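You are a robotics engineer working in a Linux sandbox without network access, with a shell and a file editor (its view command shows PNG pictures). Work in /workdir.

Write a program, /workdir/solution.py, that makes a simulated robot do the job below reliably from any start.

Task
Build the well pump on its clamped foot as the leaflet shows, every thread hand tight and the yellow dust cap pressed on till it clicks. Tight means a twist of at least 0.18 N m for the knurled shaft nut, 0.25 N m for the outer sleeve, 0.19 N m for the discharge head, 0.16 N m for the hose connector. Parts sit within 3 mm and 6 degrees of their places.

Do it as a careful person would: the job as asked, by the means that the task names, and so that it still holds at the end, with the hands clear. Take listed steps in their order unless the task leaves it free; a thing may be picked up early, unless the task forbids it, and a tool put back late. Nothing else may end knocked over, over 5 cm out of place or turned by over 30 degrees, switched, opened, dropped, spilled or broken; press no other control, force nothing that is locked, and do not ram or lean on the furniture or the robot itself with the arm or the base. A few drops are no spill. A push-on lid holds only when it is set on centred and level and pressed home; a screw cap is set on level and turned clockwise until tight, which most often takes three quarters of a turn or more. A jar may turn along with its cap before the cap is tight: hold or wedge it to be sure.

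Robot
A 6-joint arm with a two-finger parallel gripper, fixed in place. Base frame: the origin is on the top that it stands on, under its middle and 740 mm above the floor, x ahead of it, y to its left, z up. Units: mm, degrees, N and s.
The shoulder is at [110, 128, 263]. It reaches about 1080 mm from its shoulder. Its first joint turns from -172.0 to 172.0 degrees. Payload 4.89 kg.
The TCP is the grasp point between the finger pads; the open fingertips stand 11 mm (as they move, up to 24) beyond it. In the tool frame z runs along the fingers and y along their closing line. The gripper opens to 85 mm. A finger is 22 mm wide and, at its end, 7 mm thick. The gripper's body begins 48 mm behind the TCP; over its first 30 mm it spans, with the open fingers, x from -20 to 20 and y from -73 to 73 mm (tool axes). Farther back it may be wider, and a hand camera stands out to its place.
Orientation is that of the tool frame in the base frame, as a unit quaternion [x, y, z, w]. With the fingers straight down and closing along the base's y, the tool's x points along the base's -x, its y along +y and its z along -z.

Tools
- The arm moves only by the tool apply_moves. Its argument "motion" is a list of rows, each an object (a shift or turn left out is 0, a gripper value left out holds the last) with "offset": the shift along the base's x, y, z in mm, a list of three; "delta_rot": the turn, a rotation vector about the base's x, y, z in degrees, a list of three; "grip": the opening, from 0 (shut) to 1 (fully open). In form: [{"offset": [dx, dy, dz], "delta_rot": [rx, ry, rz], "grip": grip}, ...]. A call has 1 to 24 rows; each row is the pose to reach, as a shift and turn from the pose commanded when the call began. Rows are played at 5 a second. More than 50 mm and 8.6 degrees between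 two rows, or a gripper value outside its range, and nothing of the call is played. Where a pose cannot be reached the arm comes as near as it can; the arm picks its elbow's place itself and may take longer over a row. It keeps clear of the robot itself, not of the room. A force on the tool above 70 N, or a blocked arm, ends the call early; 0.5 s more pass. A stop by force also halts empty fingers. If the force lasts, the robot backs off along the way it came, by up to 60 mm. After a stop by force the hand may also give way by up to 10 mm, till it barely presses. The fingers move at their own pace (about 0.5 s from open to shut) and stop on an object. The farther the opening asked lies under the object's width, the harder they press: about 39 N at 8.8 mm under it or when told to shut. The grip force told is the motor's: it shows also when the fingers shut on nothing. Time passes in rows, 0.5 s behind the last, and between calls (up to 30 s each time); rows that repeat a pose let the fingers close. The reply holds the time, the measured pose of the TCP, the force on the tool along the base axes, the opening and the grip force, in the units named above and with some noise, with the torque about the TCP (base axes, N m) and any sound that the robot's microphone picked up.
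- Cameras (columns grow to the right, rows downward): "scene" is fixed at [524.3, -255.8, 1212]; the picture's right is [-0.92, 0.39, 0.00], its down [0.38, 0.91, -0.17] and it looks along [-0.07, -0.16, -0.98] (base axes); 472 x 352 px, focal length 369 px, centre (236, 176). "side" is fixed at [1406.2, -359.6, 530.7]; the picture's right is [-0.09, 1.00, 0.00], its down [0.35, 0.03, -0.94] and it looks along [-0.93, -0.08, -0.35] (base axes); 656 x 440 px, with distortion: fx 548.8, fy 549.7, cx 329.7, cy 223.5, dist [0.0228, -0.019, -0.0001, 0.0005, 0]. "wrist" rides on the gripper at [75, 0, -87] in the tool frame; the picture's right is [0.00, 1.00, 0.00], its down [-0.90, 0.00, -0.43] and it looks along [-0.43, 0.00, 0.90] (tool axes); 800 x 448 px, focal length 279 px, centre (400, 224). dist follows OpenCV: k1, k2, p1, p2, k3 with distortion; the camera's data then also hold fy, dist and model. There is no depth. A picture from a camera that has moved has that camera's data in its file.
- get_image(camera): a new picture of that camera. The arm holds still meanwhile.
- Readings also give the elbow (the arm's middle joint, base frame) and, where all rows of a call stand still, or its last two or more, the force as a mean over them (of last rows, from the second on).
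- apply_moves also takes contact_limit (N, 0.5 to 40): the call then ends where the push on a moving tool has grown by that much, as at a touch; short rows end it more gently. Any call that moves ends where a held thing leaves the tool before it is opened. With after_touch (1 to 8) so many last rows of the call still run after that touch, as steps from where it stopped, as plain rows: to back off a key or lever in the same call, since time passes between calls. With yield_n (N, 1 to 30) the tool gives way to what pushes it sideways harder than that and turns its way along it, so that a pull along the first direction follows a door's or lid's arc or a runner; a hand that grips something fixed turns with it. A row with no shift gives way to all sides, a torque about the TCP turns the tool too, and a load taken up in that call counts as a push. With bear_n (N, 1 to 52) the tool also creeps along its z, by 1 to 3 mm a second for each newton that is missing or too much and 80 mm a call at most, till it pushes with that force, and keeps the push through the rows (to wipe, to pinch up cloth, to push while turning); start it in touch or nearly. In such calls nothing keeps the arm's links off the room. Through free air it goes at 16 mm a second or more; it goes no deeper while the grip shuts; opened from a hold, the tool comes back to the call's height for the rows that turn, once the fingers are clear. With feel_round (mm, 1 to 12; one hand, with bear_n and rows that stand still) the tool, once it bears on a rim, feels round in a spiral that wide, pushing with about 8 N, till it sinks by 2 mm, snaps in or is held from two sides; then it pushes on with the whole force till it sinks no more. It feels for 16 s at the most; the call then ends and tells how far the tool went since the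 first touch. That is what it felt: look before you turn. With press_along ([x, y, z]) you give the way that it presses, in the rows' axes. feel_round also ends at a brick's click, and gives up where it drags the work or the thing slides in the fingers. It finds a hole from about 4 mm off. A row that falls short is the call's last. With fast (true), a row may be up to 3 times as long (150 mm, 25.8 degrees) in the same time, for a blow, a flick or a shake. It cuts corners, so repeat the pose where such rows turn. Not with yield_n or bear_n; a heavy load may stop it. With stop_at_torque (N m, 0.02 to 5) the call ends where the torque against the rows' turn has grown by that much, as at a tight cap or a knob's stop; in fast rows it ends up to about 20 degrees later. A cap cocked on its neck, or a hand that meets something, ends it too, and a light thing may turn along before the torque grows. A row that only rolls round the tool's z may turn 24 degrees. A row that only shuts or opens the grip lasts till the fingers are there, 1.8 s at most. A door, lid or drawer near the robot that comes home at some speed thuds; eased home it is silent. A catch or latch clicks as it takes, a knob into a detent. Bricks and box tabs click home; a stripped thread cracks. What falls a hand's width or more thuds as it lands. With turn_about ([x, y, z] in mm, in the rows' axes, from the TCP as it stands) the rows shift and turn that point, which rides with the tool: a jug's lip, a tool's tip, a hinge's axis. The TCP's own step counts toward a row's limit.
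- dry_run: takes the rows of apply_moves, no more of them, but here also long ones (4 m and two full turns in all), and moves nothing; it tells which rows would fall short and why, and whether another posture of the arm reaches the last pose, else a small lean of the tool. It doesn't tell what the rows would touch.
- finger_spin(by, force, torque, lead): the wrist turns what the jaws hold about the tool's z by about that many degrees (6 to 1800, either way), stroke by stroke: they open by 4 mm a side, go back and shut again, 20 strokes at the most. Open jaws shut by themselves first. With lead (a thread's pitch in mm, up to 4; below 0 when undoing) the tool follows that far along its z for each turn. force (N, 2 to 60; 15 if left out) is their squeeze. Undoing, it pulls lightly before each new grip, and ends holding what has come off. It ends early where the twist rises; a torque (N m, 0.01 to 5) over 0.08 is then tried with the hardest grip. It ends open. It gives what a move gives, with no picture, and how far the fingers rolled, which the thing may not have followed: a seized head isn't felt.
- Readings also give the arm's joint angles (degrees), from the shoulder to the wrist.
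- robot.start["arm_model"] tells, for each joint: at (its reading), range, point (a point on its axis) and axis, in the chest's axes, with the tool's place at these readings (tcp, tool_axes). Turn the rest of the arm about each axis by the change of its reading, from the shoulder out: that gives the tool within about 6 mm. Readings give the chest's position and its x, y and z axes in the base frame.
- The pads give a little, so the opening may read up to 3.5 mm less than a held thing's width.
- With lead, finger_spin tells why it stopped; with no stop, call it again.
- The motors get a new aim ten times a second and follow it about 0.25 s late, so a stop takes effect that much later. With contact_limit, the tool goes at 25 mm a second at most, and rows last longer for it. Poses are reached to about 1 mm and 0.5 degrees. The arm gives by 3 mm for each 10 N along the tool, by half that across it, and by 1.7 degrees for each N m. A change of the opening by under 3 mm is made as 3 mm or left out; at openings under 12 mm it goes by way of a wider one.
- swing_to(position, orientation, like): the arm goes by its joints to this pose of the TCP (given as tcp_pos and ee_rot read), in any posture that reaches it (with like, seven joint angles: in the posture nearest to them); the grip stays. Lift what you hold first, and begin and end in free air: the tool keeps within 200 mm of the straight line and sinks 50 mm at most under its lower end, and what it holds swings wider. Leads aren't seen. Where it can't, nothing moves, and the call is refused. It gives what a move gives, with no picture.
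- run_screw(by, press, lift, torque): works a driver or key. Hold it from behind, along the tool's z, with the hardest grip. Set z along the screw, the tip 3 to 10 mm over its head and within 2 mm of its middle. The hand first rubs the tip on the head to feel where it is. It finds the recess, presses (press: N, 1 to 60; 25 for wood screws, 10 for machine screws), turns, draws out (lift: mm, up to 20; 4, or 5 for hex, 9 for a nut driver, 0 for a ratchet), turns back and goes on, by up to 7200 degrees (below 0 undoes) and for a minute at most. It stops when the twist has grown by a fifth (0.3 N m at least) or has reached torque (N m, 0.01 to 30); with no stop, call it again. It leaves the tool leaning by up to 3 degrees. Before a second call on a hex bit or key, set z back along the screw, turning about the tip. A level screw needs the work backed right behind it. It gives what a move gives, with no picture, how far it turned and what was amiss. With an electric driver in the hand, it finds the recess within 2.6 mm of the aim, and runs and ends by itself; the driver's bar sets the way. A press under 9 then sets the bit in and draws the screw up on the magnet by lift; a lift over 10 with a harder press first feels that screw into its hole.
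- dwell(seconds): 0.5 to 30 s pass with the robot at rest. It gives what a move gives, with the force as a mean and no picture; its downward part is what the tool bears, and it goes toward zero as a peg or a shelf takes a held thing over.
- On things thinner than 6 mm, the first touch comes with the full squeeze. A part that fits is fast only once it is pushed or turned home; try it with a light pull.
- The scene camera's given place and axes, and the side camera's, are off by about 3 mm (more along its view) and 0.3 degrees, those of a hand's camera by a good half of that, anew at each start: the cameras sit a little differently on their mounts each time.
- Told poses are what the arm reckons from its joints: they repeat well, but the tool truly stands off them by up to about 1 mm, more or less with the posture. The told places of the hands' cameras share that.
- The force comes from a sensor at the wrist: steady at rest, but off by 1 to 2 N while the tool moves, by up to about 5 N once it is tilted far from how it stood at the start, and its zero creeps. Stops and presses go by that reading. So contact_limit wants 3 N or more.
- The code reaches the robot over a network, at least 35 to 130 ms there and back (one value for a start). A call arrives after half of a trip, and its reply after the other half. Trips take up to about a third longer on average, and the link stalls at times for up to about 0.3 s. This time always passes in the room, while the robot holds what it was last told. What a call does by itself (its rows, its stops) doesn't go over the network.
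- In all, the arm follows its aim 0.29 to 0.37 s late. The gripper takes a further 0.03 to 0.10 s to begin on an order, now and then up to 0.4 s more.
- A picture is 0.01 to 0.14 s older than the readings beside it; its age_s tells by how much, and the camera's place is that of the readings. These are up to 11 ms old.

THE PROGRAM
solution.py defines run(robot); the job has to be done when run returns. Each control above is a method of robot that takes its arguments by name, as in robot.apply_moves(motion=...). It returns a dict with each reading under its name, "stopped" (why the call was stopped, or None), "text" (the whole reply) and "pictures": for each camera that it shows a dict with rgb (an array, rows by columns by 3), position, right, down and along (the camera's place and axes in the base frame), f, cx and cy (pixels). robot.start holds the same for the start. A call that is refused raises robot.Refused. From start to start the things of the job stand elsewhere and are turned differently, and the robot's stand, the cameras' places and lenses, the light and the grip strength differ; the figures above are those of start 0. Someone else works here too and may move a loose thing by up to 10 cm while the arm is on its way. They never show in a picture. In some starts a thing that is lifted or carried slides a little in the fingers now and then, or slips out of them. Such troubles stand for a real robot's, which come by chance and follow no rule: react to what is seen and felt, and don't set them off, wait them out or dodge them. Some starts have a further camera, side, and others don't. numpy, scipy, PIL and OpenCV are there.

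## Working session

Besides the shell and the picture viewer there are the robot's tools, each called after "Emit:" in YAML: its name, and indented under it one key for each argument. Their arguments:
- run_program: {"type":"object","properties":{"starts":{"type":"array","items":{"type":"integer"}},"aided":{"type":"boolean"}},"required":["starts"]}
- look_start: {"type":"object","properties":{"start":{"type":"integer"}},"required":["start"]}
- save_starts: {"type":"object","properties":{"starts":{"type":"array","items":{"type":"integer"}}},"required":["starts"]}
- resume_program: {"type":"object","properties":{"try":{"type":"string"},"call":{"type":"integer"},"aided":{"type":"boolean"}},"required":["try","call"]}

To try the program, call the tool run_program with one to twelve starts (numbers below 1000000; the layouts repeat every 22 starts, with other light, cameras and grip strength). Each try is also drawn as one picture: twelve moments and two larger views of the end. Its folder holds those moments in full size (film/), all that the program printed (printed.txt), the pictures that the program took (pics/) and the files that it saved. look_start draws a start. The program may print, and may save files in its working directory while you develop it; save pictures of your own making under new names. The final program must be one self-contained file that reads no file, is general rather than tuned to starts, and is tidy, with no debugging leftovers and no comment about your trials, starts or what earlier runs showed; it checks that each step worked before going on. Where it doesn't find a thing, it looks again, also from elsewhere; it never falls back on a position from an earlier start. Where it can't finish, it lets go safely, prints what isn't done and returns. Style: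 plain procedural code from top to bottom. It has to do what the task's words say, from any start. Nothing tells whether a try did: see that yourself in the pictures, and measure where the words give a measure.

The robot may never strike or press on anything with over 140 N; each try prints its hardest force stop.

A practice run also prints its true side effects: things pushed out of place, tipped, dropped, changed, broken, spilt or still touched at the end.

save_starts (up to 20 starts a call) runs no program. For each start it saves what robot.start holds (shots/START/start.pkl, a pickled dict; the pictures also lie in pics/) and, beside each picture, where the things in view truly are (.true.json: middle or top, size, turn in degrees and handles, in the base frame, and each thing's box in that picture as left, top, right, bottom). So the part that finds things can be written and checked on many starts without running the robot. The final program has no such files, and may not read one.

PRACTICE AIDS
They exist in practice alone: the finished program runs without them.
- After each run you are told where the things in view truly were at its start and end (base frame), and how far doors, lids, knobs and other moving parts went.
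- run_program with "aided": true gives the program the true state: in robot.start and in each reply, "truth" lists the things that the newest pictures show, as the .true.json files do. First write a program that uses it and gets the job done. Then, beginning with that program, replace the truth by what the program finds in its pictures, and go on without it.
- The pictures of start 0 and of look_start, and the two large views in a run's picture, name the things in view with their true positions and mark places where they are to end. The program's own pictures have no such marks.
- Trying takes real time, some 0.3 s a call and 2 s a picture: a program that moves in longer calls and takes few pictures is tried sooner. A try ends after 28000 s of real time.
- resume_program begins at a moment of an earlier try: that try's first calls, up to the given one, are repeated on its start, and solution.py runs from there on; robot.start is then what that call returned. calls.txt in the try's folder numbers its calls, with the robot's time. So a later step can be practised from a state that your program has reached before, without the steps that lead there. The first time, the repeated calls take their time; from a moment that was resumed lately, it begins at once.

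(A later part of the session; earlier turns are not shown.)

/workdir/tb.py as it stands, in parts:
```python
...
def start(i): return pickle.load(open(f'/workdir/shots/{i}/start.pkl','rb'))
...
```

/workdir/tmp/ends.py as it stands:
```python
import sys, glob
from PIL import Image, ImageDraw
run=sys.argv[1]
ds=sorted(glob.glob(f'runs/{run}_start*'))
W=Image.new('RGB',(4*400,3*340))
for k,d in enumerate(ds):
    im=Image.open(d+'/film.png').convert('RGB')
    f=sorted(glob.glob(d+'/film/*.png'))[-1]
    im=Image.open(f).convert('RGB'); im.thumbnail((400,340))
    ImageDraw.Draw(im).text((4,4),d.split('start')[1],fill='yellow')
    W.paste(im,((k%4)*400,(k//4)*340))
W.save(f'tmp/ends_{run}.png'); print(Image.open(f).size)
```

Emit:
run_program:
  starts: [237,238,239,240,241,242,243,244,245,246,247,248]

```text
start 237: the program ran to its end; ended at 1448 s after 641 calls; force stops 0; side effects: none; picture: runs/060_start237/film.png
truly, at the start (base frame, mm): strainer ring middle [617.0, -153.0, 11.0], turned 143.0 degrees; stage impeller middle [384.0, 72.0, 5.0], turned 8.0 degrees; diffuser bowl middle [604.0, -10.0, 10.0], turned -20.0 degrees; stage impeller middle [899.0, -226.0, 5.0], turned 11.0 degrees; diffuser bowl middle [462.0, 78.0, 10.0], turned 102.0 degrees; stage impeller middle [934.0, -34.0, 5.0], turned 82.0 degrees; diffuser bowl middle [818.0, -224.0, 10.0], turned -175.0 degrees; stage impeller middle [755.0, -103.0, 5.0], turned 3.0 degrees; diffuser bowl middle [704.0, 44.0, 10.0], turned 81.0 degrees; bearing spider middle [847.0, -51.0, 6.0], turned -78.0 degrees; shaft bush middle [1022.0, -29.0, 9.0], turned 3.0 degrees; valve poppet middle [532.0, -31.0, 17.0], turned -128.0 degrees; knurled shaft nut middle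 [418.0, -185.0, 5.0], turned 100.0 degrees; outer sleeve middle [416.0, -84.0, 30.0], turned 85.0 degrees; discharge head middle [269.0, -23.0, 18.0], turned 9.0 degrees; hose connector middle [300.0, -165.0, 16.0], turned -38.0 degrees
truly, at the end (base frame, mm): strainer ring middle [510.0, -101.0, 33.0], turned 144.0 degrees; stage impeller middle [510.0, -100.0, 62.0], turned -120.0 degrees; diffuser bowl middle [511.0, -100.0, 64.0], turned -49.0 degrees; stage impeller middle [510.0, -100.0, 96.0], turned -60.0 degrees; diffuser bowl middle [510.0, -100.0, 81.0], turned 87.0 degrees; stage impeller middle [510.0, -100.0, 113.0], turned 121.0 degrees; diffuser bowl middle [510.0, -100.0, 115.0], turned -175.0 degrees; stage impeller middle [510.0, -100.0, 79.0], turned 1.0 degrees; diffuser bowl middle [510.0, -100.0, 98.0], turned 66.0 degrees; bearing spider middle [511.0, -100.0, 128.0], turned -92.0 degrees; shaft bush middle [510.0, -100.0, 134.0], turned 93.0 degrees; valve poppet middle [509.0, -100.0, 190.0], turned -150.0 degrees; knurled shaft nut middle [510.0, -100.0, 147.0], turned 68.0 degrees; outer sleeve middle [510.0, -100.0, 106.0], turned -68.0 degrees; discharge head middle [510.0, -100.0, 176.0], turned 51.0 degrees; hose connector middle [510.0, -100.0, 208.0], turned 49.0 degrees
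The pump is built.

start 238: the program ran to its end; ended at 1440 s after 639 calls; force stops 0; side effects: none; picture: runs/060_start238/film.png
truly, at the start (base frame, mm): strainer ring middle [393.0, -541.0, 11.0], turned 104.0 degrees; stage impeller middle [239.0, -585.0, 5.0], turned 103.0 degrees; diffuser bowl middle [448.0, -425.0, 10.0], turned -72.0 degrees; stage impeller middle [557.0, -493.0, 5.0], turned 11.0 degrees; diffuser bowl middle [499.0, -812.0, 10.0], turned 71.0 degrees; stage impeller middle [376.0, -338.0, 5.0], turned 120.0 degrees; diffuser bowl middle [472.0, -621.0, 10.0], turned 130.0 degrees; stage impeller middle [624.0, -690.0, 5.0], turned -46.0 degrees; diffuser bowl middle [597.0, -566.0, 10.0], turned 80.0 degrees; bearing spider middle [222.0, -478.0, 6.0], turned -6.0 degrees; shaft bush middle [507.0, -693.0, 9.0], turned 34.0 degrees; valve poppet middle [366.0, -404.0, 17.0], turned -29.0 degrees; knurled shaft nut middle [89.0, -291.0, 5.0], turned -120.0 degrees; outer sleeve middle [202.0, -370.0, 30.0], turned -133.0 degrees; discharge head middle [217.0, -229.0, 18.0], turned 15.0 degrees; hose connector middle [524.0, -374.0, 16.0], turned -64.0 degrees
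truly, at the end (base frame, mm): strainer ring middle [289.0, -432.0, 33.0], turned 135.0 degrees; stage impeller middle [290.0, -432.0, 79.0], turned 136.0 degrees; diffuser bowl middle [290.0, -431.0, 64.0], turned -87.0 degrees; stage impeller middle [290.0, -431.0, 96.0], turned 14.0 degrees; diffuser bowl middle [291.0, -431.0, 115.0], turned -51.0 degrees; stage impeller middle [290.0, -432.0, 62.0], turned 134.0 degrees; diffuser bowl middle [290.0, -431.0, 81.0], turned 114.0 degrees; stage impeller middle [290.0, -431.0, 113.0], turned 18.0 degrees; diffuser bowl middle [291.0, -431.0, 98.0], turned 63.0 degrees; bearing spider middle [290.0, -431.0, 128.0], turned 32.0 degrees; shaft bush middle [291.0, -431.0, 134.0], turned 42.0 degrees; valve poppet middle [290.0, -432.0, 190.0], turned -73.0 degrees; knurled shaft nut middle [290.0, -431.0, 147.0], turned -146.0 degrees; outer sleeve middle [290.0, -431.0, 106.0], turned 55.0 degrees; discharge head middle [290.0, -431.0, 176.0], turned -78.0 degrees; hose connector middle [290.0, -431.0, 208.0], turned -10.0 degrees
The pump is built.

start 239: the program ran to its end; ended at 1363 s after 544 calls; force stops 0; side effects: none; picture: runs/060_start239/film.png
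truly, at the start (base frame, mm): strainer ring middle [595.0, -532.0, 11.0], turned -159.0 degrees; stage impeller middle [333.0, -273.0, 5.0], turned 20.0 degrees; diffuser bowl middle [547.0, -323.0, 10.0], turned 97.0 degrees; stage impeller middle [834.0, -394.0, 5.0], turned -123.0 degrees; diffuser bowl middle [471.0, -132.0, 10.0], turned 176.0 degrees; stage impeller middle [641.0, -386.0, 5.0], turned -130.0 degrees; diffuser bowl middle [685.0, -622.0, 10.0], turned -24.0 degrees; stage impeller middle [720.0, -265.0, 5.0], turned 109.0 degrees; diffuser bowl middle [745.0, -357.0, 10.0], turned -12.0 degrees; bearing spider middle [551.0, -454.0, 6.0], turned -134.0 degrees; shaft bush middle [547.0, -176.0, 9.0], turned 30.0 degrees; valve poppet middle [401.0, -66.0, 17.0], turned -145.0 degrees; knurled shaft nut middle [586.0, -235.0, 5.0], turned -132.0 degrees; outer sleeve middle [543.0, -65.0, 30.0], turned -165.0 degrees; discharge head middle [210.0, -245.0, 18.0], turned 171.0 degrees; hose connector middle [363.0, -125.0, 16.0], turned -153.0 degrees
truly, at the end (base frame, mm): strainer ring middle [432.0, -219.0, 33.0], turned -144.0 degrees; stage impeller middle [432.0, -219.0, 62.0], turned -45.0 degrees; diffuser bowl middle [432.0, -220.0, 81.0], turned 95.0 degrees; stage impeller middle [432.0, -219.0, 113.0], turned -45.0 degrees; diffuser bowl middle [432.0, -219.0, 64.0], turned 71.0 degrees; stage impeller middle [432.0, -219.0, 79.0], turned -166.0 degrees; diffuser bowl middle [432.0, -219.0, 115.0], turned -99.0 degrees; stage impeller middle [432.0, -219.0, 96.0], turned 76.0 degrees; diffuser bowl middle [432.0, -219.0, 98.0], turned -28.0 degrees; bearing spider middle [431.0, -219.0, 128.0], turned -136.0 degrees; shaft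 bush middle [432.0, -219.0, 134.0], turned 13.0 degrees; valve poppet middle [432.0, -219.0, 190.0], turned -159.0 degrees; knurled shaft nut middle [431.0, -219.0, 147.0], turned -151.0 degrees; outer sleeve middle [431.0, -219.0, 106.0], turned 72.0 degrees; discharge head middle [431.0, -219.0, 176.0], turned 130.0 degrees; hose connector middle [431.0, -219.0, 208.0], turned -10.0 degrees
The pump is built.

start 240: the program ran to its end; ended at 1384 s after 608 calls; force stops 0; side effects: none; picture: runs/060_start240/film.png
truly, at the start (base frame, mm): strainer ring middle [308.0, -297.0, 11.0], turned 27.0 degrees; stage impeller middle [342.0, -661.0, 5.0], turned -86.0 degrees; diffuser bowl middle [410.0, -368.0, 10.0], turned -167.0 degrees; stage impeller middle [418.0, -469.0, 5.0], turned -121.0 degrees; diffuser bowl middle [210.0, -733.0, 10.0], turned 109.0 degrees; stage impeller middle [182.0, -445.0, 5.0], turned 105.0 degrees; diffuser bowl middle [175.0, -863.0, 10.0], turned -132.0 degrees; stage impeller middle [428.0, -668.0, 5.0], turned 44.0 degrees; diffuser bowl middle [307.0, -575.0, 10.0], turned 7.0 degrees; bearing spider middle [153.0, -573.0, 6.0], turned -179.0 degrees; shaft bush middle [273.0, -756.0, 9.0], turned -22.0 degrees; valve poppet middle [325.0, -200.0, 16.0], turned -129.0 degrees; knurled shaft nut middle [360.0, -84.0, 5.0], turned -139.0 degrees; outer sleeve middle [469.0, -247.0, 29.0], turned 69.0 degrees; discharge head middle [73.0, -333.0, 17.0], turned -124.0 degrees; hose connector middle [381.0, -580.0, 16.0], turned -158.0 degrees
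truly, at the end (base frame, mm): strainer ring middle [300.0, -409.0, 33.0], turned 11.0 degrees; stage impeller middle [300.0, -410.0, 96.0], turned -89.0 degrees; diffuser bowl middle [299.0, -410.0, 64.0], turned 178.0 degrees; stage impeller middle [300.0, -410.0, 79.0], turned -150.0 degrees; diffuser bowl middle [299.0, -410.0, 98.0], turned 78.0 degrees; stage impeller middle [300.0, -410.0, 62.0], turned 145.0 degrees; diffuser bowl middle [300.0, -410.0, 115.0], turned 163.0 degrees; stage impeller middle [300.0, -410.0, 113.0], turned 31.0 degrees; diffuser bowl middle [300.0, -410.0, 81.0], turned 51.0 degrees; bearing spider middle [300.0, -409.0, 128.0], turned -167.0 degrees; shaft bush middle [300.0, -409.0, 134.0], turned -25.0 degrees; valve poppet middle [300.0, -410.0, 190.0], turned -47.0 degrees; knurled shaft nut middle [300.0, -410.0, 147.0], turned -173.0 degrees; outer sleeve middle [300.0, -410.0, 106.0], turned 104.0 degrees; discharge head middle [300.0, -410.0, 176.0], turned -137.0 degrees; hose connector middle [300.0, -410.0, 208.0], turned -11.0 degrees
The pump is built.

start 241: the program ran to its end; ended at 1374 s after 576 calls; force stops 0; side effects: none; picture: runs/060_start241/film.png
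truly, at the start (base frame, mm): strainer ring middle [615.0, -186.0, 11.0], turned 142.0 degrees; stage impeller middle [553.0, 62.0, 5.0], turned 114.0 degrees; diffuser bowl middle [721.0, -183.0, 10.0], turned -93.0 degrees; stage impeller middle [614.0, -94.0, 5.0], turned -115.0 degrees; diffuser bowl middle [748.0, 98.0, 10.0], turned -43.0 degrees; stage impeller middle [895.0, -50.0, 5.0], turned 18.0 degrees; diffuser bowl middle [718.0, -61.0, 10.0], turned -59.0 degrees; stage impeller middle [820.0, -44.0, 5.0], turned 21.0 degrees; diffuser bowl middle [1000.0, -46.0, 10.0], turned -59.0 degrees; bearing spider middle [596.0, -284.0, 6.0], turned -76.0 degrees; shaft bush middle [893.0, -223.0, 9.0], turned 136.0 degrees; valve poppet middle [613.0, -27.0, 17.0], turned 159.0 degrees; knurled shaft nut middle [416.0, -148.0, 5.0], turned 83.0 degrees; outer sleeve middle [452.0, -251.0, 30.0], turned 41.0 degrees; discharge head middle [184.0, -87.0, 18.0], turned -156.0 degrees; hose connector middle [480.0, -34.0, 16.0], turned -113.0 degrees
truly, at the end (base frame, mm): strainer ring middle [510.0, -100.0, 33.0], turned 96.0 degrees; stage impeller middle [510.0, -100.0, 79.0], turned 119.0 degrees; diffuser bowl middle [510.0, -100.0, 81.0], turned -95.0 degrees; stage impeller middle [510.0, -100.0, 62.0], turned -121.0 degrees; diffuser bowl middle [511.0, -100.0, 98.0], turned -73.0 degrees; stage impeller middle [510.0, -100.0, 113.0], turned 60.0 degrees; diffuser bowl middle [510.0, -100.0, 64.0], turned -74.0 degrees; stage impeller middle [510.0, -100.0, 96.0], turned -1.0 degrees; diffuser bowl middle [511.0, -100.0, 115.0], turned 16.0 degrees; bearing spider middle [510.0, -100.0, 128.0], turned 179.0 degrees; shaft bush middle [511.0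, -100.0, 134.0], turned 180.0 degrees; valve poppet middle [510.0, -101.0, 190.0], turned 144.0 degrees; outer sleeve middle [510.0, -100.0, 106.0], turned 87.0 degrees; discharge head middle [510.0, -100.0, 176.0], turned -175.0 degrees; hose connector middle [510.0, -100.0, 208.0], turned 76.0 degrees; dust cap middle [510.0, -100.0, 224.0], turned -2.0 degrees
The pump is built.

start 242: the program ran to its end; ended at 1474 s after 652 calls; force stops 0; side effects: none; picture: runs/060_start242/film.png
truly, at the start (base frame, mm): strainer ring middle [631.0, -478.0, 11.0], turned -64.0 degrees; stage impeller middle [460.0, -353.0, 5.0], turned -10.0 degrees; diffuser bowl middle [414.0, -485.0, 10.0], turned 84.0 degrees; stage impeller middle [421.0, -268.0, 5.0], turned 22.0 degrees; diffuser bowl middle [357.0, -370.0, 10.0], turned 25.0 degrees; stage impeller middle [524.0, -499.0, 5.0], turned -146.0 degrees; diffuser bowl middle [407.0, -654.0, 10.0], turned -60.0 degrees; stage impeller middle [570.0, -586.0, 5.0], turned 144.0 degrees; diffuser bowl middle [529.0, -839.0, 10.0], turned 61.0 degrees; bearing spider middle [644.0, -810.0, 6.0], turned 80.0 degrees; shaft bush middle [719.0, -732.0, 9.0], turned 76.0 degrees; valve poppet middle [232.0, -257.0, 17.0], turned -82.0 degrees; knurled shaft nut middle [115.0, -305.0, 5.0], turned -1.0 degrees; outer sleeve middle [123.0, -504.0, 30.0], turned -168.0 degrees; discharge head middle [16.0, -294.0, 18.0], turned 171.0 degrees; hose connector middle [341.0, -558.0, 16.0], turned -56.0 degrees
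truly, at the end (base frame, mm): strainer ring middle [290.0, -432.0, 33.0], turned -96.0 degrees; stage impeller middle [290.0, -432.0, 62.0], turned -47.0 degrees; diffuser bowl middle [290.0, -431.0, 81.0], turned 83.0 degrees; stage impeller middle [290.0, -432.0, 79.0], turned 13.0 degrees; diffuser bowl middle [290.0, -431.0, 64.0], turned -66.0 degrees; stage impeller middle [290.0, -432.0, 96.0], turned -165.0 degrees; diffuser bowl middle [290.0, -432.0, 98.0], turned -61.0 degrees; stage impeller middle [290.0, -432.0, 113.0], turned 133.0 degrees; diffuser bowl middle [290.0, -432.0, 115.0], turned -75.0 degrees; bearing spider middle [291.0, -432.0, 128.0], turned -162.0 degrees; shaft bush middle [290.0, -432.0, 134.0], turned -180.0 degrees; valve poppet middle [290.0, -432.0, 190.0], turned -83.0 degrees; knurled shaft nut middle [290.0, -431.0, 147.0], turned -47.0 degrees; outer sleeve middle [290.0, -431.0, 106.0], turned 65.0 degrees; discharge head middle [290.0, -431.0, 176.0], turned 129.0 degrees; hose connector middle [290.0, -431.0, 208.0], turned 16.0 degrees
The pump is built.

start 243: the program ran to its end; ended at 1507 s after 632 calls; force stops 0; side effects: none; picture: runs/060_start243/film.png
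truly, at the start (base frame, mm): strainer ring middle [633.0, -300.0, 11.0], turned -42.0 degrees; stage impeller middle [383.0, -359.0, 5.0], turned -46.0 degrees; diffuser bowl middle [269.0, -315.0, 10.0], turned 38.0 degrees; stage impeller middle [430.0, -481.0, 5.0], turned 144.0 degrees; diffuser bowl middle [401.0, -174.0, 10.0], turned -79.0 degrees; stage impeller middle [561.0, -414.0, 5.0], turned -65.0 degrees; diffuser bowl middle [685.0, -384.0, 10.0], turned 76.0 degrees; stage impeller middle [517.0, -517.0, 5.0], turned 129.0 degrees; diffuser bowl middle [463.0, -312.0, 10.0], turned 47.0 degrees; bearing spider middle [614.0, -520.0, 6.0], turned -31.0 degrees; shaft bush middle [421.0, -569.0, 9.0], turned 170.0 degrees; valve poppet middle [375.0, -23.0, 17.0], turned 122.0 degrees; knurled shaft nut middle [402.0, -420.0, 5.0], turned 122.0 degrees; outer sleeve middle [213.0, -182.0, 30.0], turned -51.0 degrees; discharge head middle [295.0, -77.0, 18.0], turned -104.0 degrees; hose connector middle [183.0, -377.0, 16.0], turned 51.0 degrees
truly, at the end (base frame, mm): strainer ring middle [325.0, -255.0, 33.0], turned -72.0 degrees; stage impeller middle [325.0, -255.0, 62.0], turned -47.0 degrees; diffuser bowl middle [325.0, -255.0, 115.0], turned 77.0 degrees; stage impeller middle [325.0, -255.0, 79.0], turned 135.0 degrees; diffuser bowl middle [325.0, -255.0, 64.0], turned -110.0 degrees; stage impeller middle [325.0, -255.0, 96.0], turned -102.0 degrees; diffuser bowl middle [326.0, -255.0, 98.0], turned 43.0 degrees; stage impeller middle [326.0, -255.0, 113.0], turned 133.0 degrees; diffuser bowl middle [325.0, -255.0, 81.0], turned 31.0 degrees; bearing spider middle [326.0, -255.0, 128.0], turned -46.0 degrees; shaft bush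 middle [325.0, -255.0, 134.0], turned 164.0 degrees; valve poppet middle [326.0, -255.0, 190.0], turned 90.0 degrees; knurled shaft nut middle [325.0, -255.0, 147.0], turned 40.0 degrees; outer sleeve middle [325.0, -255.0, 106.0], turned 169.0 degrees; discharge head middle [325.0, -255.0, 176.0], turned -109.0 degrees; hose connector middle [325.0, -255.0, 208.0], turned -27.0 degrees
The pump is built.

start 244: the program ran to its end; ended at 1321 s after 561 calls; force stops 0; side effects: none; picture: runs/060_start244/film.png
truly, at the start (base frame, mm): strainer ring middle [277.0, -485.0, 11.0], turned -128.0 degrees; stage impeller middle [416.0, -207.0, 5.0], turned 173.0 degrees; diffuser bowl middle [229.0, -54.0, 10.0], turned 26.0 degrees; stage impeller middle [579.0, -583.0, 5.0], turned 39.0 degrees; diffuser bowl middle [563.0, -477.0, 10.0], turned 130.0 degrees; stage impeller middle [385.0, -576.0, 5.0], turned 6.0 degrees; diffuser bowl middle [485.0, -388.0, 10.0], turned -174.0 degrees; stage impeller middle [575.0, -334.0, 5.0], turned 172.0 degrees; diffuser bowl middle [389.0, -374.0, 10.0], turned -132.0 degrees; bearing spider middle [663.0, -617.0, 6.0], turned 163.0 degrees; shaft bush middle [669.0, -408.0, 9.0], turned -121.0 degrees; valve poppet middle [270.0, -152.0, 17.0], turned -130.0 degrees; knurled shaft nut middle [356.0, -263.0, 5.0], turned 59.0 degrees; outer sleeve middle [231.0, -409.0, 30.0], turned -174.0 degrees; discharge head middle [100.0, -259.0, 18.0], turned -68.0 degrees; hose connector middle [397.0, -133.0, 16.0], turned 135.0 degrees
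truly, at the end (base frame, mm): strainer ring middle [290.0, -290.0, 33.0], turned -98.0 degrees; stage impeller middle [290.0, -290.0, 62.0], turned -165.0 degrees; diffuser bowl middle [290.0, -290.0, 98.0], turned -3.0 degrees; stage impeller middle [290.0, -290.0, 113.0], turned 16.0 degrees; diffuser bowl middle [290.0, -291.0, 115.0], turned 100.0 degrees; stage impeller middle [290.0, -290.0, 96.0], turned -45.0 degrees; diffuser bowl middle [290.0, -290.0, 81.0], turned 171.0 degrees; stage impeller middle [290.0, -290.0, 79.0], turned 136.0 degrees; diffuser bowl middle [290.0, -291.0, 64.0], turned -146.0 degrees; bearing spider middle [290.0, -290.0, 128.0], turned -167.0 degrees; shaft bush middle [290.0, -291.0, 134.0], turned -151.0 degrees; valve poppet middle [290.0, -289.0, 190.0], turned 16.0 degrees; knurled shaft nut middle [290.0, -290.0, 147.0], turned -139.0 degrees; outer sleeve middle [290.0, -290.0, 106.0], turned -167.0 degrees; discharge head middle [290.0, -290.0, 176.0], turned -57.0 degrees; hose connector middle [290.0, -290.0, 208.0], turned -40.0 degrees
The pump is built.

start 245: the program ran to its end; ended at 1405 s after 594 calls; force stops 0; side effects: none; picture: runs/060_start245/film.png
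truly, at the start (base frame, mm): strainer ring middle [556.0, -650.0, 11.0], turned 57.0 degrees; stage impeller middle [479.0, -523.0, 5.0], turned 86.0 degrees; diffuser bowl middle [534.0, -447.0, 10.0], turned -149.0 degrees; stage impeller middle [658.0, -641.0, 5.0], turned 24.0 degrees; diffuser bowl middle [279.0, -564.0, 10.0], turned 179.0 degrees; stage impeller middle [393.0, -484.0, 5.0], turned 24.0 degrees; diffuser bowl middle [632.0, -518.0, 10.0], turned -176.0 degrees; stage impeller middle [496.0, -774.0, 5.0], turned -70.0 degrees; diffuser bowl middle [657.0, -799.0, 10.0], turned -162.0 degrees; bearing spider middle [440.0, -361.0, 6.0], turned -71.0 degrees; shaft bush middle [585.0, -568.0, 9.0], turned -117.0 degrees; valve poppet middle [127.0, -344.0, 17.0], turned -20.0 degrees; knurled shaft nut middle [352.0, -394.0, 5.0], turned 55.0 degrees; outer sleeve middle [304.0, -254.0, 30.0], turned 158.0 degrees; discharge head middle [187.0, -392.0, 18.0], turned -48.0 degrees; hose connector middle [216.0, -314.0, 16.0], turned -44.0 degrees
truly, at the end (base frame, mm): strainer ring middle [289.0, -431.0, 33.0], turned 71.0 degrees; stage impeller middle [290.0, -432.0, 79.0], turned 75.0 degrees; diffuser bowl middle [290.0, -432.0, 81.0], turned -165.0 degrees; stage impeller middle [290.0, -431.0, 113.0], turned 73.0 degrees; diffuser bowl middle [289.0, -431.0, 64.0], turned 179.0 degrees; stage impeller middle [290.0, -432.0, 62.0], turned 16.0 degrees; diffuser bowl middle [290.0, -431.0, 98.0], turned 157.0 degrees; stage impeller middle [290.0, -432.0, 96.0], turned -165.0 degrees; diffuser bowl middle [290.0, -432.0, 115.0], turned -44.0 degrees; bearing spider middle [290.0, -432.0, 128.0], turned -87.0 degrees; shaft bush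 middle [291.0, -432.0, 134.0], turned -133.0 degrees; valve poppet middle [289.0, -431.0, 190.0], turned 114.0 degrees; knurled shaft nut middle [290.0, -431.0, 147.0], turned -118.0 degrees; outer sleeve middle [290.0, -431.0, 106.0], turned 97.0 degrees; discharge head middle [290.0, -431.0, 176.0], turned -44.0 degrees; hose connector middle [290.0, -431.0, 208.0], turned 21.0 degrees
The pump is built.

start 246: the program ran to its end; ended at 2075 s after 1170 calls; force stops 0; side effects: wp impeller on the floor; picture: runs/060_start246/film.png
truly, at the start (base frame, mm): strainer ring middle [476.0, -574.0, 11.0], turned 93.0 degrees; stage impeller middle [488.0, -337.0, 5.0], turned -158.0 degrees; diffuser bowl middle [508.0, -757.0, 10.0], turned 52.0 degrees; stage impeller middle [396.0, -462.0, 5.0], turned 105.0 degrees; diffuser bowl middle [204.0, -524.0, 10.0], turned 101.0 degrees; stage impeller middle [407.0, -901.0, 5.0], turned 47.0 degrees; diffuser bowl middle [313.0, -727.0, 10.0], turned -94.0 degrees; stage impeller middle [331.0, -848.0, 5.0], turned -157.0 degrees; diffuser bowl middle [302.0, -547.0, 10.0], turned -43.0 degrees; bearing spider middle [170.0, -737.0, 6.0], turned -71.0 degrees; shaft bush middle [157.0, -836.0, 9.0], turned -58.0 degrees; valve poppet middle [368.0, -290.0, 16.0], turned 140.0 degrees; knurled shaft nut middle [414.0, -383.0, 5.0], turned -66.0 degrees; outer sleeve middle [192.0, -270.0, 29.0], turned -1.0 degrees; discharge head middle [111.0, -366.0, 17.0], turned -55.0 degrees; hose connector middle [357.0, -152.0, 16.0], turned -170.0 degrees
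truly, at the end (base frame, mm): strainer ring middle [300.0, -410.0, 33.0], turned 93.0 degrees; stage impeller middle [300.0, -410.0, 79.0], turned 150.0 degrees; diffuser bowl middle [508.0, -757.0, 10.0], turned 52.0 degrees; stage impeller middle [300.0, -410.0, 62.0], turned 91.0 degrees; diffuser bowl middle [300.0, -410.0, 81.0], turned 115.0 degrees; stage impeller middle [1216.0, -2733.0, -720.0], turned 56.0 degrees; diffuser bowl middle [300.0, -410.0, 98.0], turned -92.0 degrees; stage impeller middle [300.0, -410.0, 96.0], turned -91.0 degrees; diffuser bowl middle [300.0, -409.0, 64.0], turned -43.0 degrees; bearing spider middle [170.0, -737.0, 6.0], turned -71.0 degrees; shaft bush middle [157.0, -836.0, 9.0], turned -58.0 degrees; valve poppet middle [368.0, -290.0, 16.0], turned 140.0 degrees; knurled shaft nut middle [414.0, -383.0, 5.0], turned -66.0 degrees; outer sleeve middle [192.0, -270.0, 29.0], turned -1.0 degrees; discharge head middle [111.0, -366.0, 17.0], turned -55.0 degrees; hose connector middle [357.0, -152.0, 16.0], turned -170.0 degrees
Stopped: the stage impeller couldn't be fitted. Not fitted: stage impeller, diffuser bowl, bearing spider, shaft bush, knurled shaft nut, outer sleeve, discharge head, valve poppet, hose connector, dust cap

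start 247: the program ran to its end; ended at 1329 s after 538 calls; force stops 0; side effects: none; picture: runs/060_start247/film.png
truly, at the start (base frame, mm): strainer ring middle [439.0, -273.0, 11.0], turned -93.0 degrees; stage impeller middle [549.0, -198.0, 5.0], turned 34.0 degrees; diffuser bowl middle [636.0, -135.0, 10.0], turned -58.0 degrees; stage impeller middle [928.0, -89.0, 5.0], turned 168.0 degrees; diffuser bowl middle [759.0, -304.0, 10.0], turned -164.0 degrees; stage impeller middle [629.0, -294.0, 5.0], turned -171.0 degrees; diffuser bowl middle [617.0, 24.0, 10.0], turned 119.0 degrees; stage impeller middle [879.0, 11.0, 5.0], turned -19.0 degrees; diffuser bowl middle [756.0, 26.0, 10.0], turned -19.0 degrees; bearing spider middle [793.0, -150.0, 6.0], turned 108.0 degrees; shaft bush middle [750.0, -229.0, 9.0], turned 52.0 degrees; valve poppet middle [347.0, -110.0, 17.0], turned -1.0 degrees; knurled shaft nut middle [459.0, 32.0, 5.0], turned -71.0 degrees; outer sleeve middle [315.0, -240.0, 30.0], turned 75.0 degrees; discharge head middle [182.0, -248.0, 18.0], turned 162.0 degrees; hose connector middle [582.0, -51.0, 16.0], turned -4.0 degrees
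truly, at the end (base frame, mm): strainer ring middle [460.0, -150.0, 33.0], turned -77.0 degrees; stage impeller middle [460.0, -150.0, 62.0], turned 1.0 degrees; diffuser bowl middle [460.0, -150.0, 64.0], turned -72.0 degrees; stage impeller middle [460.0, -150.0, 113.0], turned 180.0 degrees; diffuser bowl middle [460.0, -150.0, 98.0], turned -178.0 degrees; stage impeller middle [460.0, -150.0, 79.0], turned -179.0 degrees; diffuser bowl middle [460.0, -150.0, 81.0], turned 62.0 degrees; stage impeller middle [460.0, -150.0, 96.0], turned 2.0 degrees; diffuser bowl middle [461.0, -151.0, 115.0], turned -48.0 degrees; bearing spider middle [461.0, -150.0, 128.0], turned 94.0 degrees; shaft bush middle [460.0, -150.0, 134.0], turned 38.0 degrees; valve poppet middle [460.0, -150.0, 190.0], turned 15.0 degrees; knurled shaft nut middle [460.0, -150.0, 147.0], turned -157.0 degrees; outer sleeve middle [460.0, -150.0, 106.0], turned 88.0 degrees; discharge head middle [460.0, -150.0, 176.0], turned -154.0 degrees; hose connector middle [460.0, -150.0, 208.0], turned 32.0 degrees
The pump is built.

start 248: the program ran to its end; ended at 1592 s after 705 calls; force stops 0; side effects: none; picture: runs/060_start248/film.png
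truly, at the start (base frame, mm): strainer ring middle [559.0, -211.0, 11.0], turned 44.0 degrees; stage impeller middle [571.0, -28.0, 5.0], turned -128.0 degrees; diffuser bowl middle [705.0, 43.0, 10.0], turned 92.0 degrees; stage impeller middle [855.0, 42.0, 5.0], turned -126.0 degrees; diffuser bowl middle [794.0, -240.0, 10.0], turned 107.0 degrees; stage impeller middle [918.0, -49.0, 5.0], turned 143.0 degrees; diffuser bowl middle [653.0, -189.0, 10.0], turned 170.0 degrees; stage impeller middle [780.0, -16.0, 5.0], turned -123.0 degrees; diffuser bowl middle [761.0, -98.0, 10.0], turned -160.0 degrees; bearing spider middle [897.0, -127.0, 6.0], turned 112.0 degrees; shaft bush middle [693.0, -43.0, 9.0], turned -7.0 degrees; valve poppet middle [383.0, -339.0, 17.0], turned 74.0 degrees; knurled shaft nut middle [361.0, -171.0, 5.0], turned 102.0 degrees; outer sleeve middle [459.0, -41.0, 30.0], turned 176.0 degrees; discharge head middle [293.0, -53.0, 18.0], turned 91.0 degrees; hose connector middle [474.0, -240.0, 16.0], turned 139.0 degrees
truly, at the end (base frame, mm): strainer ring middle [461.0, -150.0, 33.0], turned 44.0 degrees; stage impeller middle [460.0, -150.0, 62.0], turned -119.0 degrees; diffuser bowl middle [461.0, -150.0, 98.0], turned 64.0 degrees; stage impeller middle [460.0, -150.0, 96.0], turned -177.0 degrees; diffuser bowl middle [461.0, -151.0, 115.0], turned 94.0 degrees; stage impeller middle [460.0, -150.0, 113.0], turned -179.0 degrees; diffuser bowl middle [460.0, -151.0, 64.0], turned 154.0 degrees; stage impeller middle [460.0, -150.0, 79.0], turned 180.0 degrees; diffuser bowl middle [461.0, -150.0, 81.0], turned -175.0 degrees; bearing spider middle [461.0, -150.0, 128.0], turned 142.0 degrees; shaft bush middle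 [460.0, -150.0, 134.0], turned -19.0 degrees; valve poppet middle [460.0, -151.0, 190.0], turned 89.0 degrees; knurled shaft nut middle [460.0, -150.0, 147.0], turned 11.0 degrees; outer sleeve middle [460.0, -150.0, 106.0], turned 128.0 degrees; discharge head middle [460.0, -150.0, 176.0], turned 101.0 degrees; hose connector middle [460.0, -150.0, 208.0], turned 19.0 degrees
The pump is built.
```

```bash
cd /workdir; python3 tmp/ends.py 060; python3 - <<'EOF'
import re
out=[]
for l in open('runs/060_start246/calls.txt'):
    m=re.match(r'(\d+) ([\d.]+) s (\w+)(.*)',l)
    if m: out.append((int(m[1]),float(m[2]),m[3],m[4]))
s=''.join({'apply_moves':'m','get_image':'I','dry_run':'d','finger_spin':'S','dwell':'w'}.get(o[2],'?') for o in out)
for i in range(0,500,100): print(i+1, out[i][1], s[i:i+100])
for r in ('241',):
    print(r,[ (l.split()[0],l.split()[1]) for l in open('runs/060_start%s/calls.txt'%r) if 'finger_spin' in l])
EOF
ls runs/060_start246/pics | grep png | head -60 | tr '\n' ' '
```

```text
(640, 400)
1 2.8 mmmmImmmIImmImmImmImmImmImmImmImmImmImmImmImmImmmImmmmImmmmmmmmImmmmImmmmmmmmmmmmmmmmmmmmmmmmImmmmIm
101 165.0 mmmmmmmImmmmImmmmmmmmmmmmmmmmmmmmmmImmmmImmmmmmmmImmmmImmmmmmmmmmmmmmmmmmmmmmmmmmmImmmmImmmmmmmmmImm
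201 328.0 mmImmmmmmmmmmImmImmImmImmImmImmImmImmImmImmmImmImmImmImmImmImmImmImmImmImmImmImmImmImmImmImmImmmImmI
301 505.7 mmImmImmImmImmImmImmmmImmImmmImmImmmImmmImmImmImmmImmImmImmImmImmImmImmImmImmImmmImmImmImmImmmImmImm
401 690.6 mmImmImmmImmImmImmImmImmImmImmImmmImmmImmImmImmImmmImmImmImmImmImmImmImmImmImmImmmImmImmImmImmmImmIm
241 [('335', '622.8'), ('337', '674.1'), ('339', '724.4'), ('341', '739.5'), ('388', '865.3'), ('390', '917.2'), ('392', '930.3'), ('440', '1053.4'), ('442', '1090.6'), ('503', '1241.0'), ('505', '1277.0')]
000_scene.png 000_side.png 000_wrist.png 006_wrist.png 011_wrist.png 012_scene.png 016_wrist.png 019_wrist.png 023_wrist.png 026_wrist.png 030_wrist.png 033_wrist.png 037_wrist.png 041_wrist.png 044_wrist.png 048_wrist.png 052_wrist.png 055_wrist.png 061_wrist.png 067_wrist.png 079_wrist.png 085_wrist.png 1003_wrist.png 1006_wrist.png 1009_wrist.png 1012_wrist.png 1015_wrist.png 1018_wrist.png 1021_wrist.png 1024_wrist.png 1027_wrist.png 1031_wrist.png 1035_wrist.png 1038_wrist.png 1041_wrist.png 1044_wrist.png 1048_wrist.png 1051_wrist.png 1054_wrist.png 1057_wrist.png 1060_wrist.png 1065_wrist.png 1068_wrist.png 1071_wrist.png 1075_wrist.png 1079_wrist.png 1082_wrist.png 1086_wrist.png 1090_wrist.png 1093_wrist.png 1096_wrist.png 1100_wrist.png 1103_wrist.png 1106_wrist.png 1109_wrist.png 1112_wrist.png 1115_wrist.png 1118_wrist.png 1121_wrist.png 1124_wrist.png 
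```

View /workdir/tmp/ends_060.png

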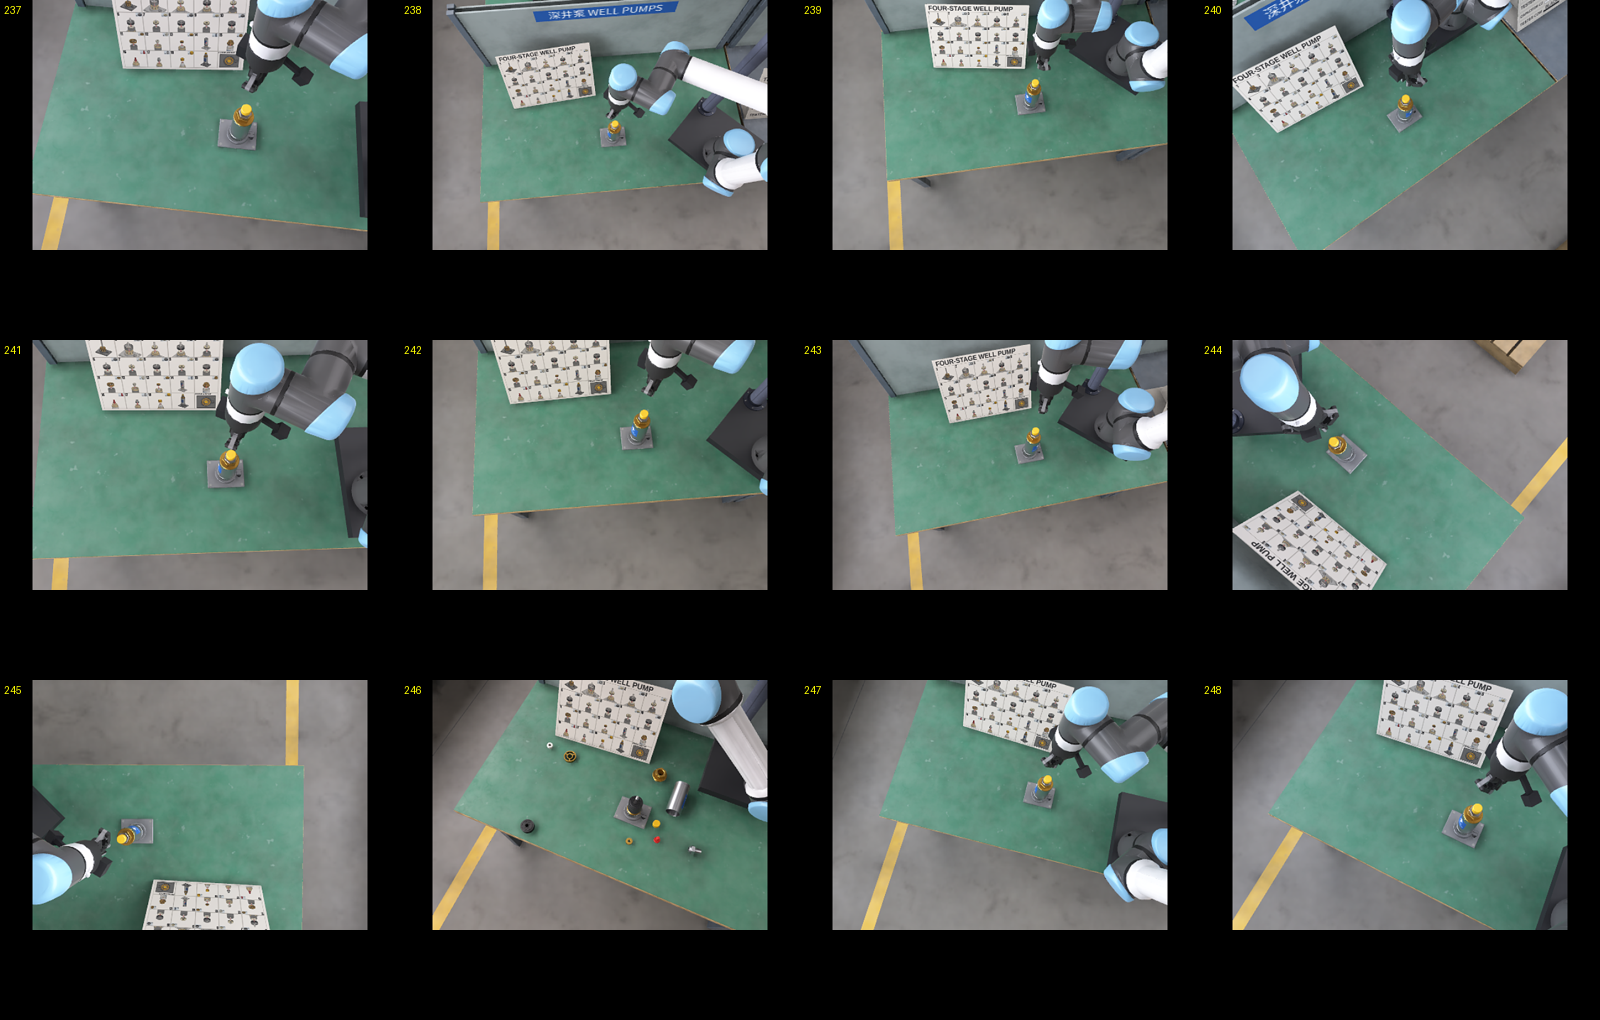

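View /workdir/runs/060_start246/film.png

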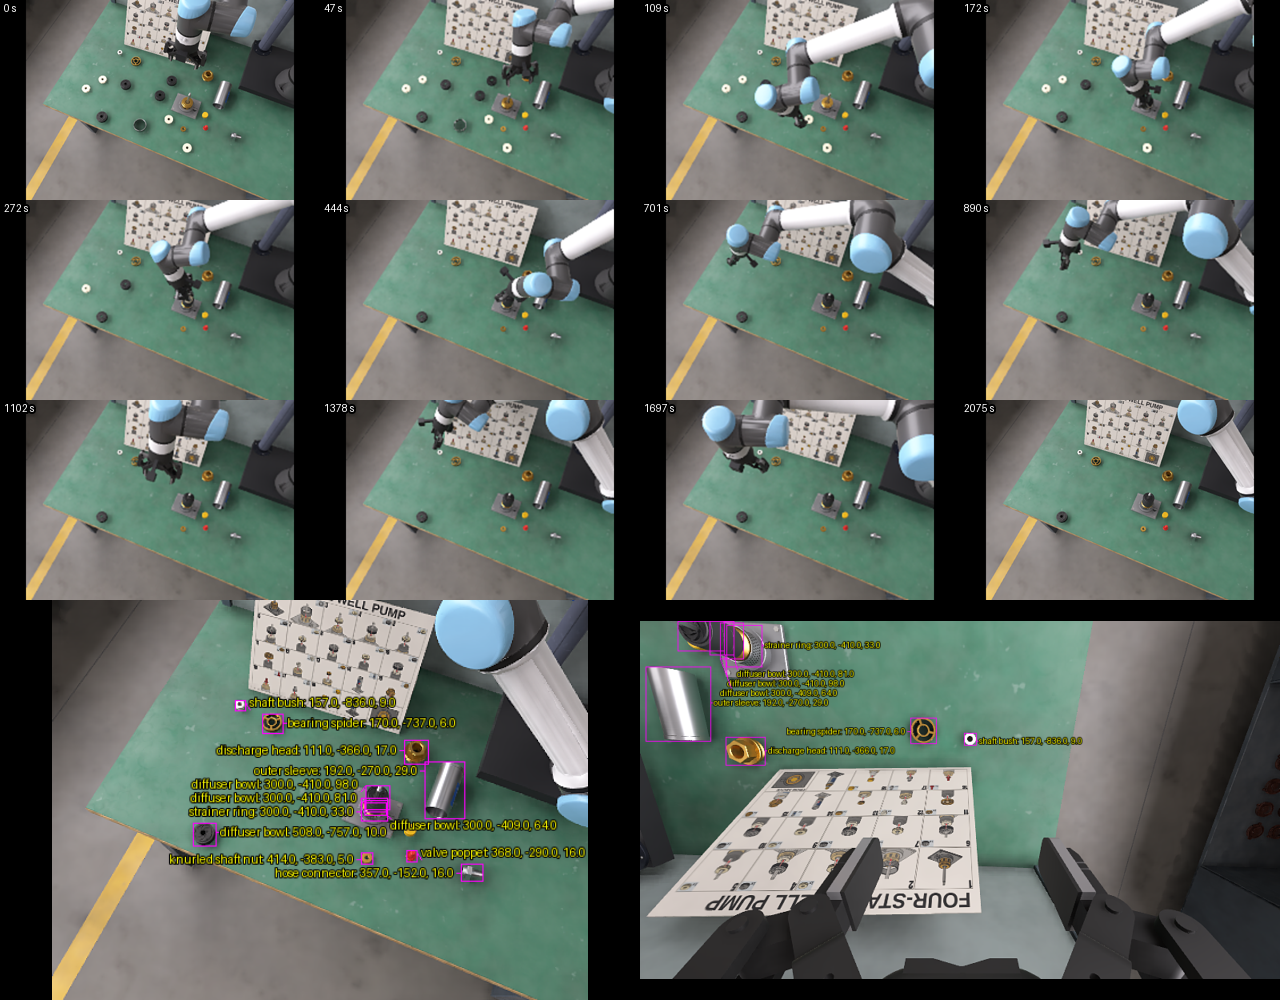

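```bash
cd /workdir && sed -n 196,216p runs/060_start246/calls.txt; cat > solution.py <<'EOF'
def run(robot):
    print([l for l in robot.start['text'].split('\n') if l.split(':')[0] not in ('elbow','chest position','chest axes')])
EOF
```

```text
196 321.7 s apply_moves
197 322.8 s apply_moves
198 322.9 s get_image
199 324.3 s apply_moves
200 326.8 s apply_moves
201 328.0 s apply_moves
202 329.1 s apply_moves
203 329.1 s get_image
204 330.5 s apply_moves
205 334.6 s apply_moves
206 335.9 s apply_moves
207 336.9 s apply_moves
208 338.4 s apply_moves
209 342.0 s apply_moves
210 343.4 s apply_moves
211 345.1 s apply_moves
212 349.9 s apply_moves
213 350.9 s apply_moves
214 351.0 s get_image
215 353.8 s apply_moves
216 354.9 s apply_moves
```

Emit:
resume_program:
  try: "060_start246"
  call: 205

```text
start 246: the program ran to its end; ended at 335 s after 0 calls; force stops 0; side effects: wp impeller on the floor; picture: runs/061_start246/film.png
truly, at the start (base frame, mm): strainer ring middle [476.0, -574.0, 11.0], turned 93.0 degrees; stage impeller middle [488.0, -337.0, 5.0], turned -158.0 degrees; diffuser bowl middle [508.0, -757.0, 10.0], turned 52.0 degrees; stage impeller middle [396.0, -462.0, 5.0], turned 105.0 degrees; diffuser bowl middle [204.0, -524.0, 10.0], turned 101.0 degrees; stage impeller middle [407.0, -901.0, 5.0], turned 47.0 degrees; diffuser bowl middle [313.0, -727.0, 10.0], turned -94.0 degrees; stage impeller middle [331.0, -848.0, 5.0], turned -157.0 degrees; diffuser bowl middle [302.0, -547.0, 10.0], turned -43.0 degrees; bearing spider middle [170.0, -737.0, 6.0], turned -71.0 degrees; shaft bush middle [157.0, -836.0, 9.0], turned -58.0 degrees; valve poppet middle [368.0, -290.0, 16.0], turned 140.0 degrees;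 knurled shaft nut middle [414.0, -383.0, 5.0], turned -66.0 degrees; outer sleeve middle [192.0, -270.0, 29.0], turned -1.0 degrees; discharge head middle [111.0, -366.0, 17.0], turned -55.0 degrees; hose connector middle [357.0, -152.0, 16.0], turned -170.0 degrees
truly, at the end (base frame, mm): strainer ring middle [300.0, -410.0, 33.0], turned 93.0 degrees; stage impeller middle [300.0, -410.0, 79.0], turned 150.0 degrees; diffuser bowl middle [508.0, -757.0, 10.0], turned 52.0 degrees; stage impeller middle [300.0, -410.0, 62.0], turned 91.0 degrees; diffuser bowl middle [300.0, -410.0, 81.0], turned 115.0 degrees; stage impeller middle [239.0, -684.0, 20.0], turned 23.0 degrees; diffuser bowl middle [300.0, -410.0, 98.0], turned -92.0 degrees; stage impeller middle [300.0, -410.0, 96.0], turned -91.0 degrees; diffuser bowl middle [300.0, -409.0, 64.0], turned -43.0 degrees; bearing spider middle [170.0, -737.0, 6.0], turned -71.0 degrees; shaft bush middle [157.0, -836.0, 9.0], turned -58.0 degrees; valve poppet middle [368.0, -290.0, 16.0], turned 140.0 degrees; knurled shaft nut middle [414.0, -383.0, 5.0], turned -66.0 degrees; outer sleeve middle [192.0, -270.0, 29.0], turned -1.0 degrees; discharge head middle [111.0, -366.0, 17.0], turned -55.0 degrees; hose connector middle [357.0, -152.0, 16.0], turned -170.0 degrees
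['t: 334.6', 'tcp_pos: [307.8, -448.3, 249.2]', 'ee_rot: [0.706, 0.68, 0.14, -0.142]', 'contact_force: [-1.0, -1.2, -0.7]', 'ft_torque: [0.23, -0.13, -0.06]', 'finger_gap: 28.3', 'finger_force: 0.0', 'joint angles: [-78.6, 17.7, 0.0, 95.9, 91.1, 85.2, 12.7]', "joints allow a turn about the tool's z of: [160.0, -180.0]", 'heard: thud', 'stopped in row 16: the held thing left the tool; the commanded pose is now the measured one']
```

```bash
cd /workdir && cp tmp/final_060.py solution.py && cmp solution.py runs/060_start248/solution.py && echo same && python3 -c "import ast;ast.parse(open('solution.py').read());print('parses')" && grep -c "DBG\|open(\|pickle\|truth" solution.py; grep -n "#" solution.py | grep -v -- "-----" | head -20; head -22 solution.py
```

```text
same
parses
0
230:MAST_BERTHS = (129, 50, 91)  # how far the arm's control keeps the elbow, the forearm and the wrist from the camera's mast
1672:    if step.kind is NUT:  # it goes only 2 mm onto the shaft, too little to tell by its height
"""Build the four-stage well pump on its clamped foot, in the order of the leaflet.

Lengths are in mm, angles in degrees, forces in N and twists in N m; all places are in the base frame.
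A pose is a pair (position, rotation matrix). A part's pose has its origin at the middle of the part's
lower end and its z along the part's axis.
"""
from types import SimpleNamespace

import cv2
import numpy as np
from scipy import ndimage
from scipy.optimize import least_squares, minimize
from scipy.spatial.transform import Rotation

UP = np.array([0.0, 0.0, 1.0])


class Unfinished(Exception):
    """The job can't be carried on."""


# ---------------------------------------------------------------- the parts
```

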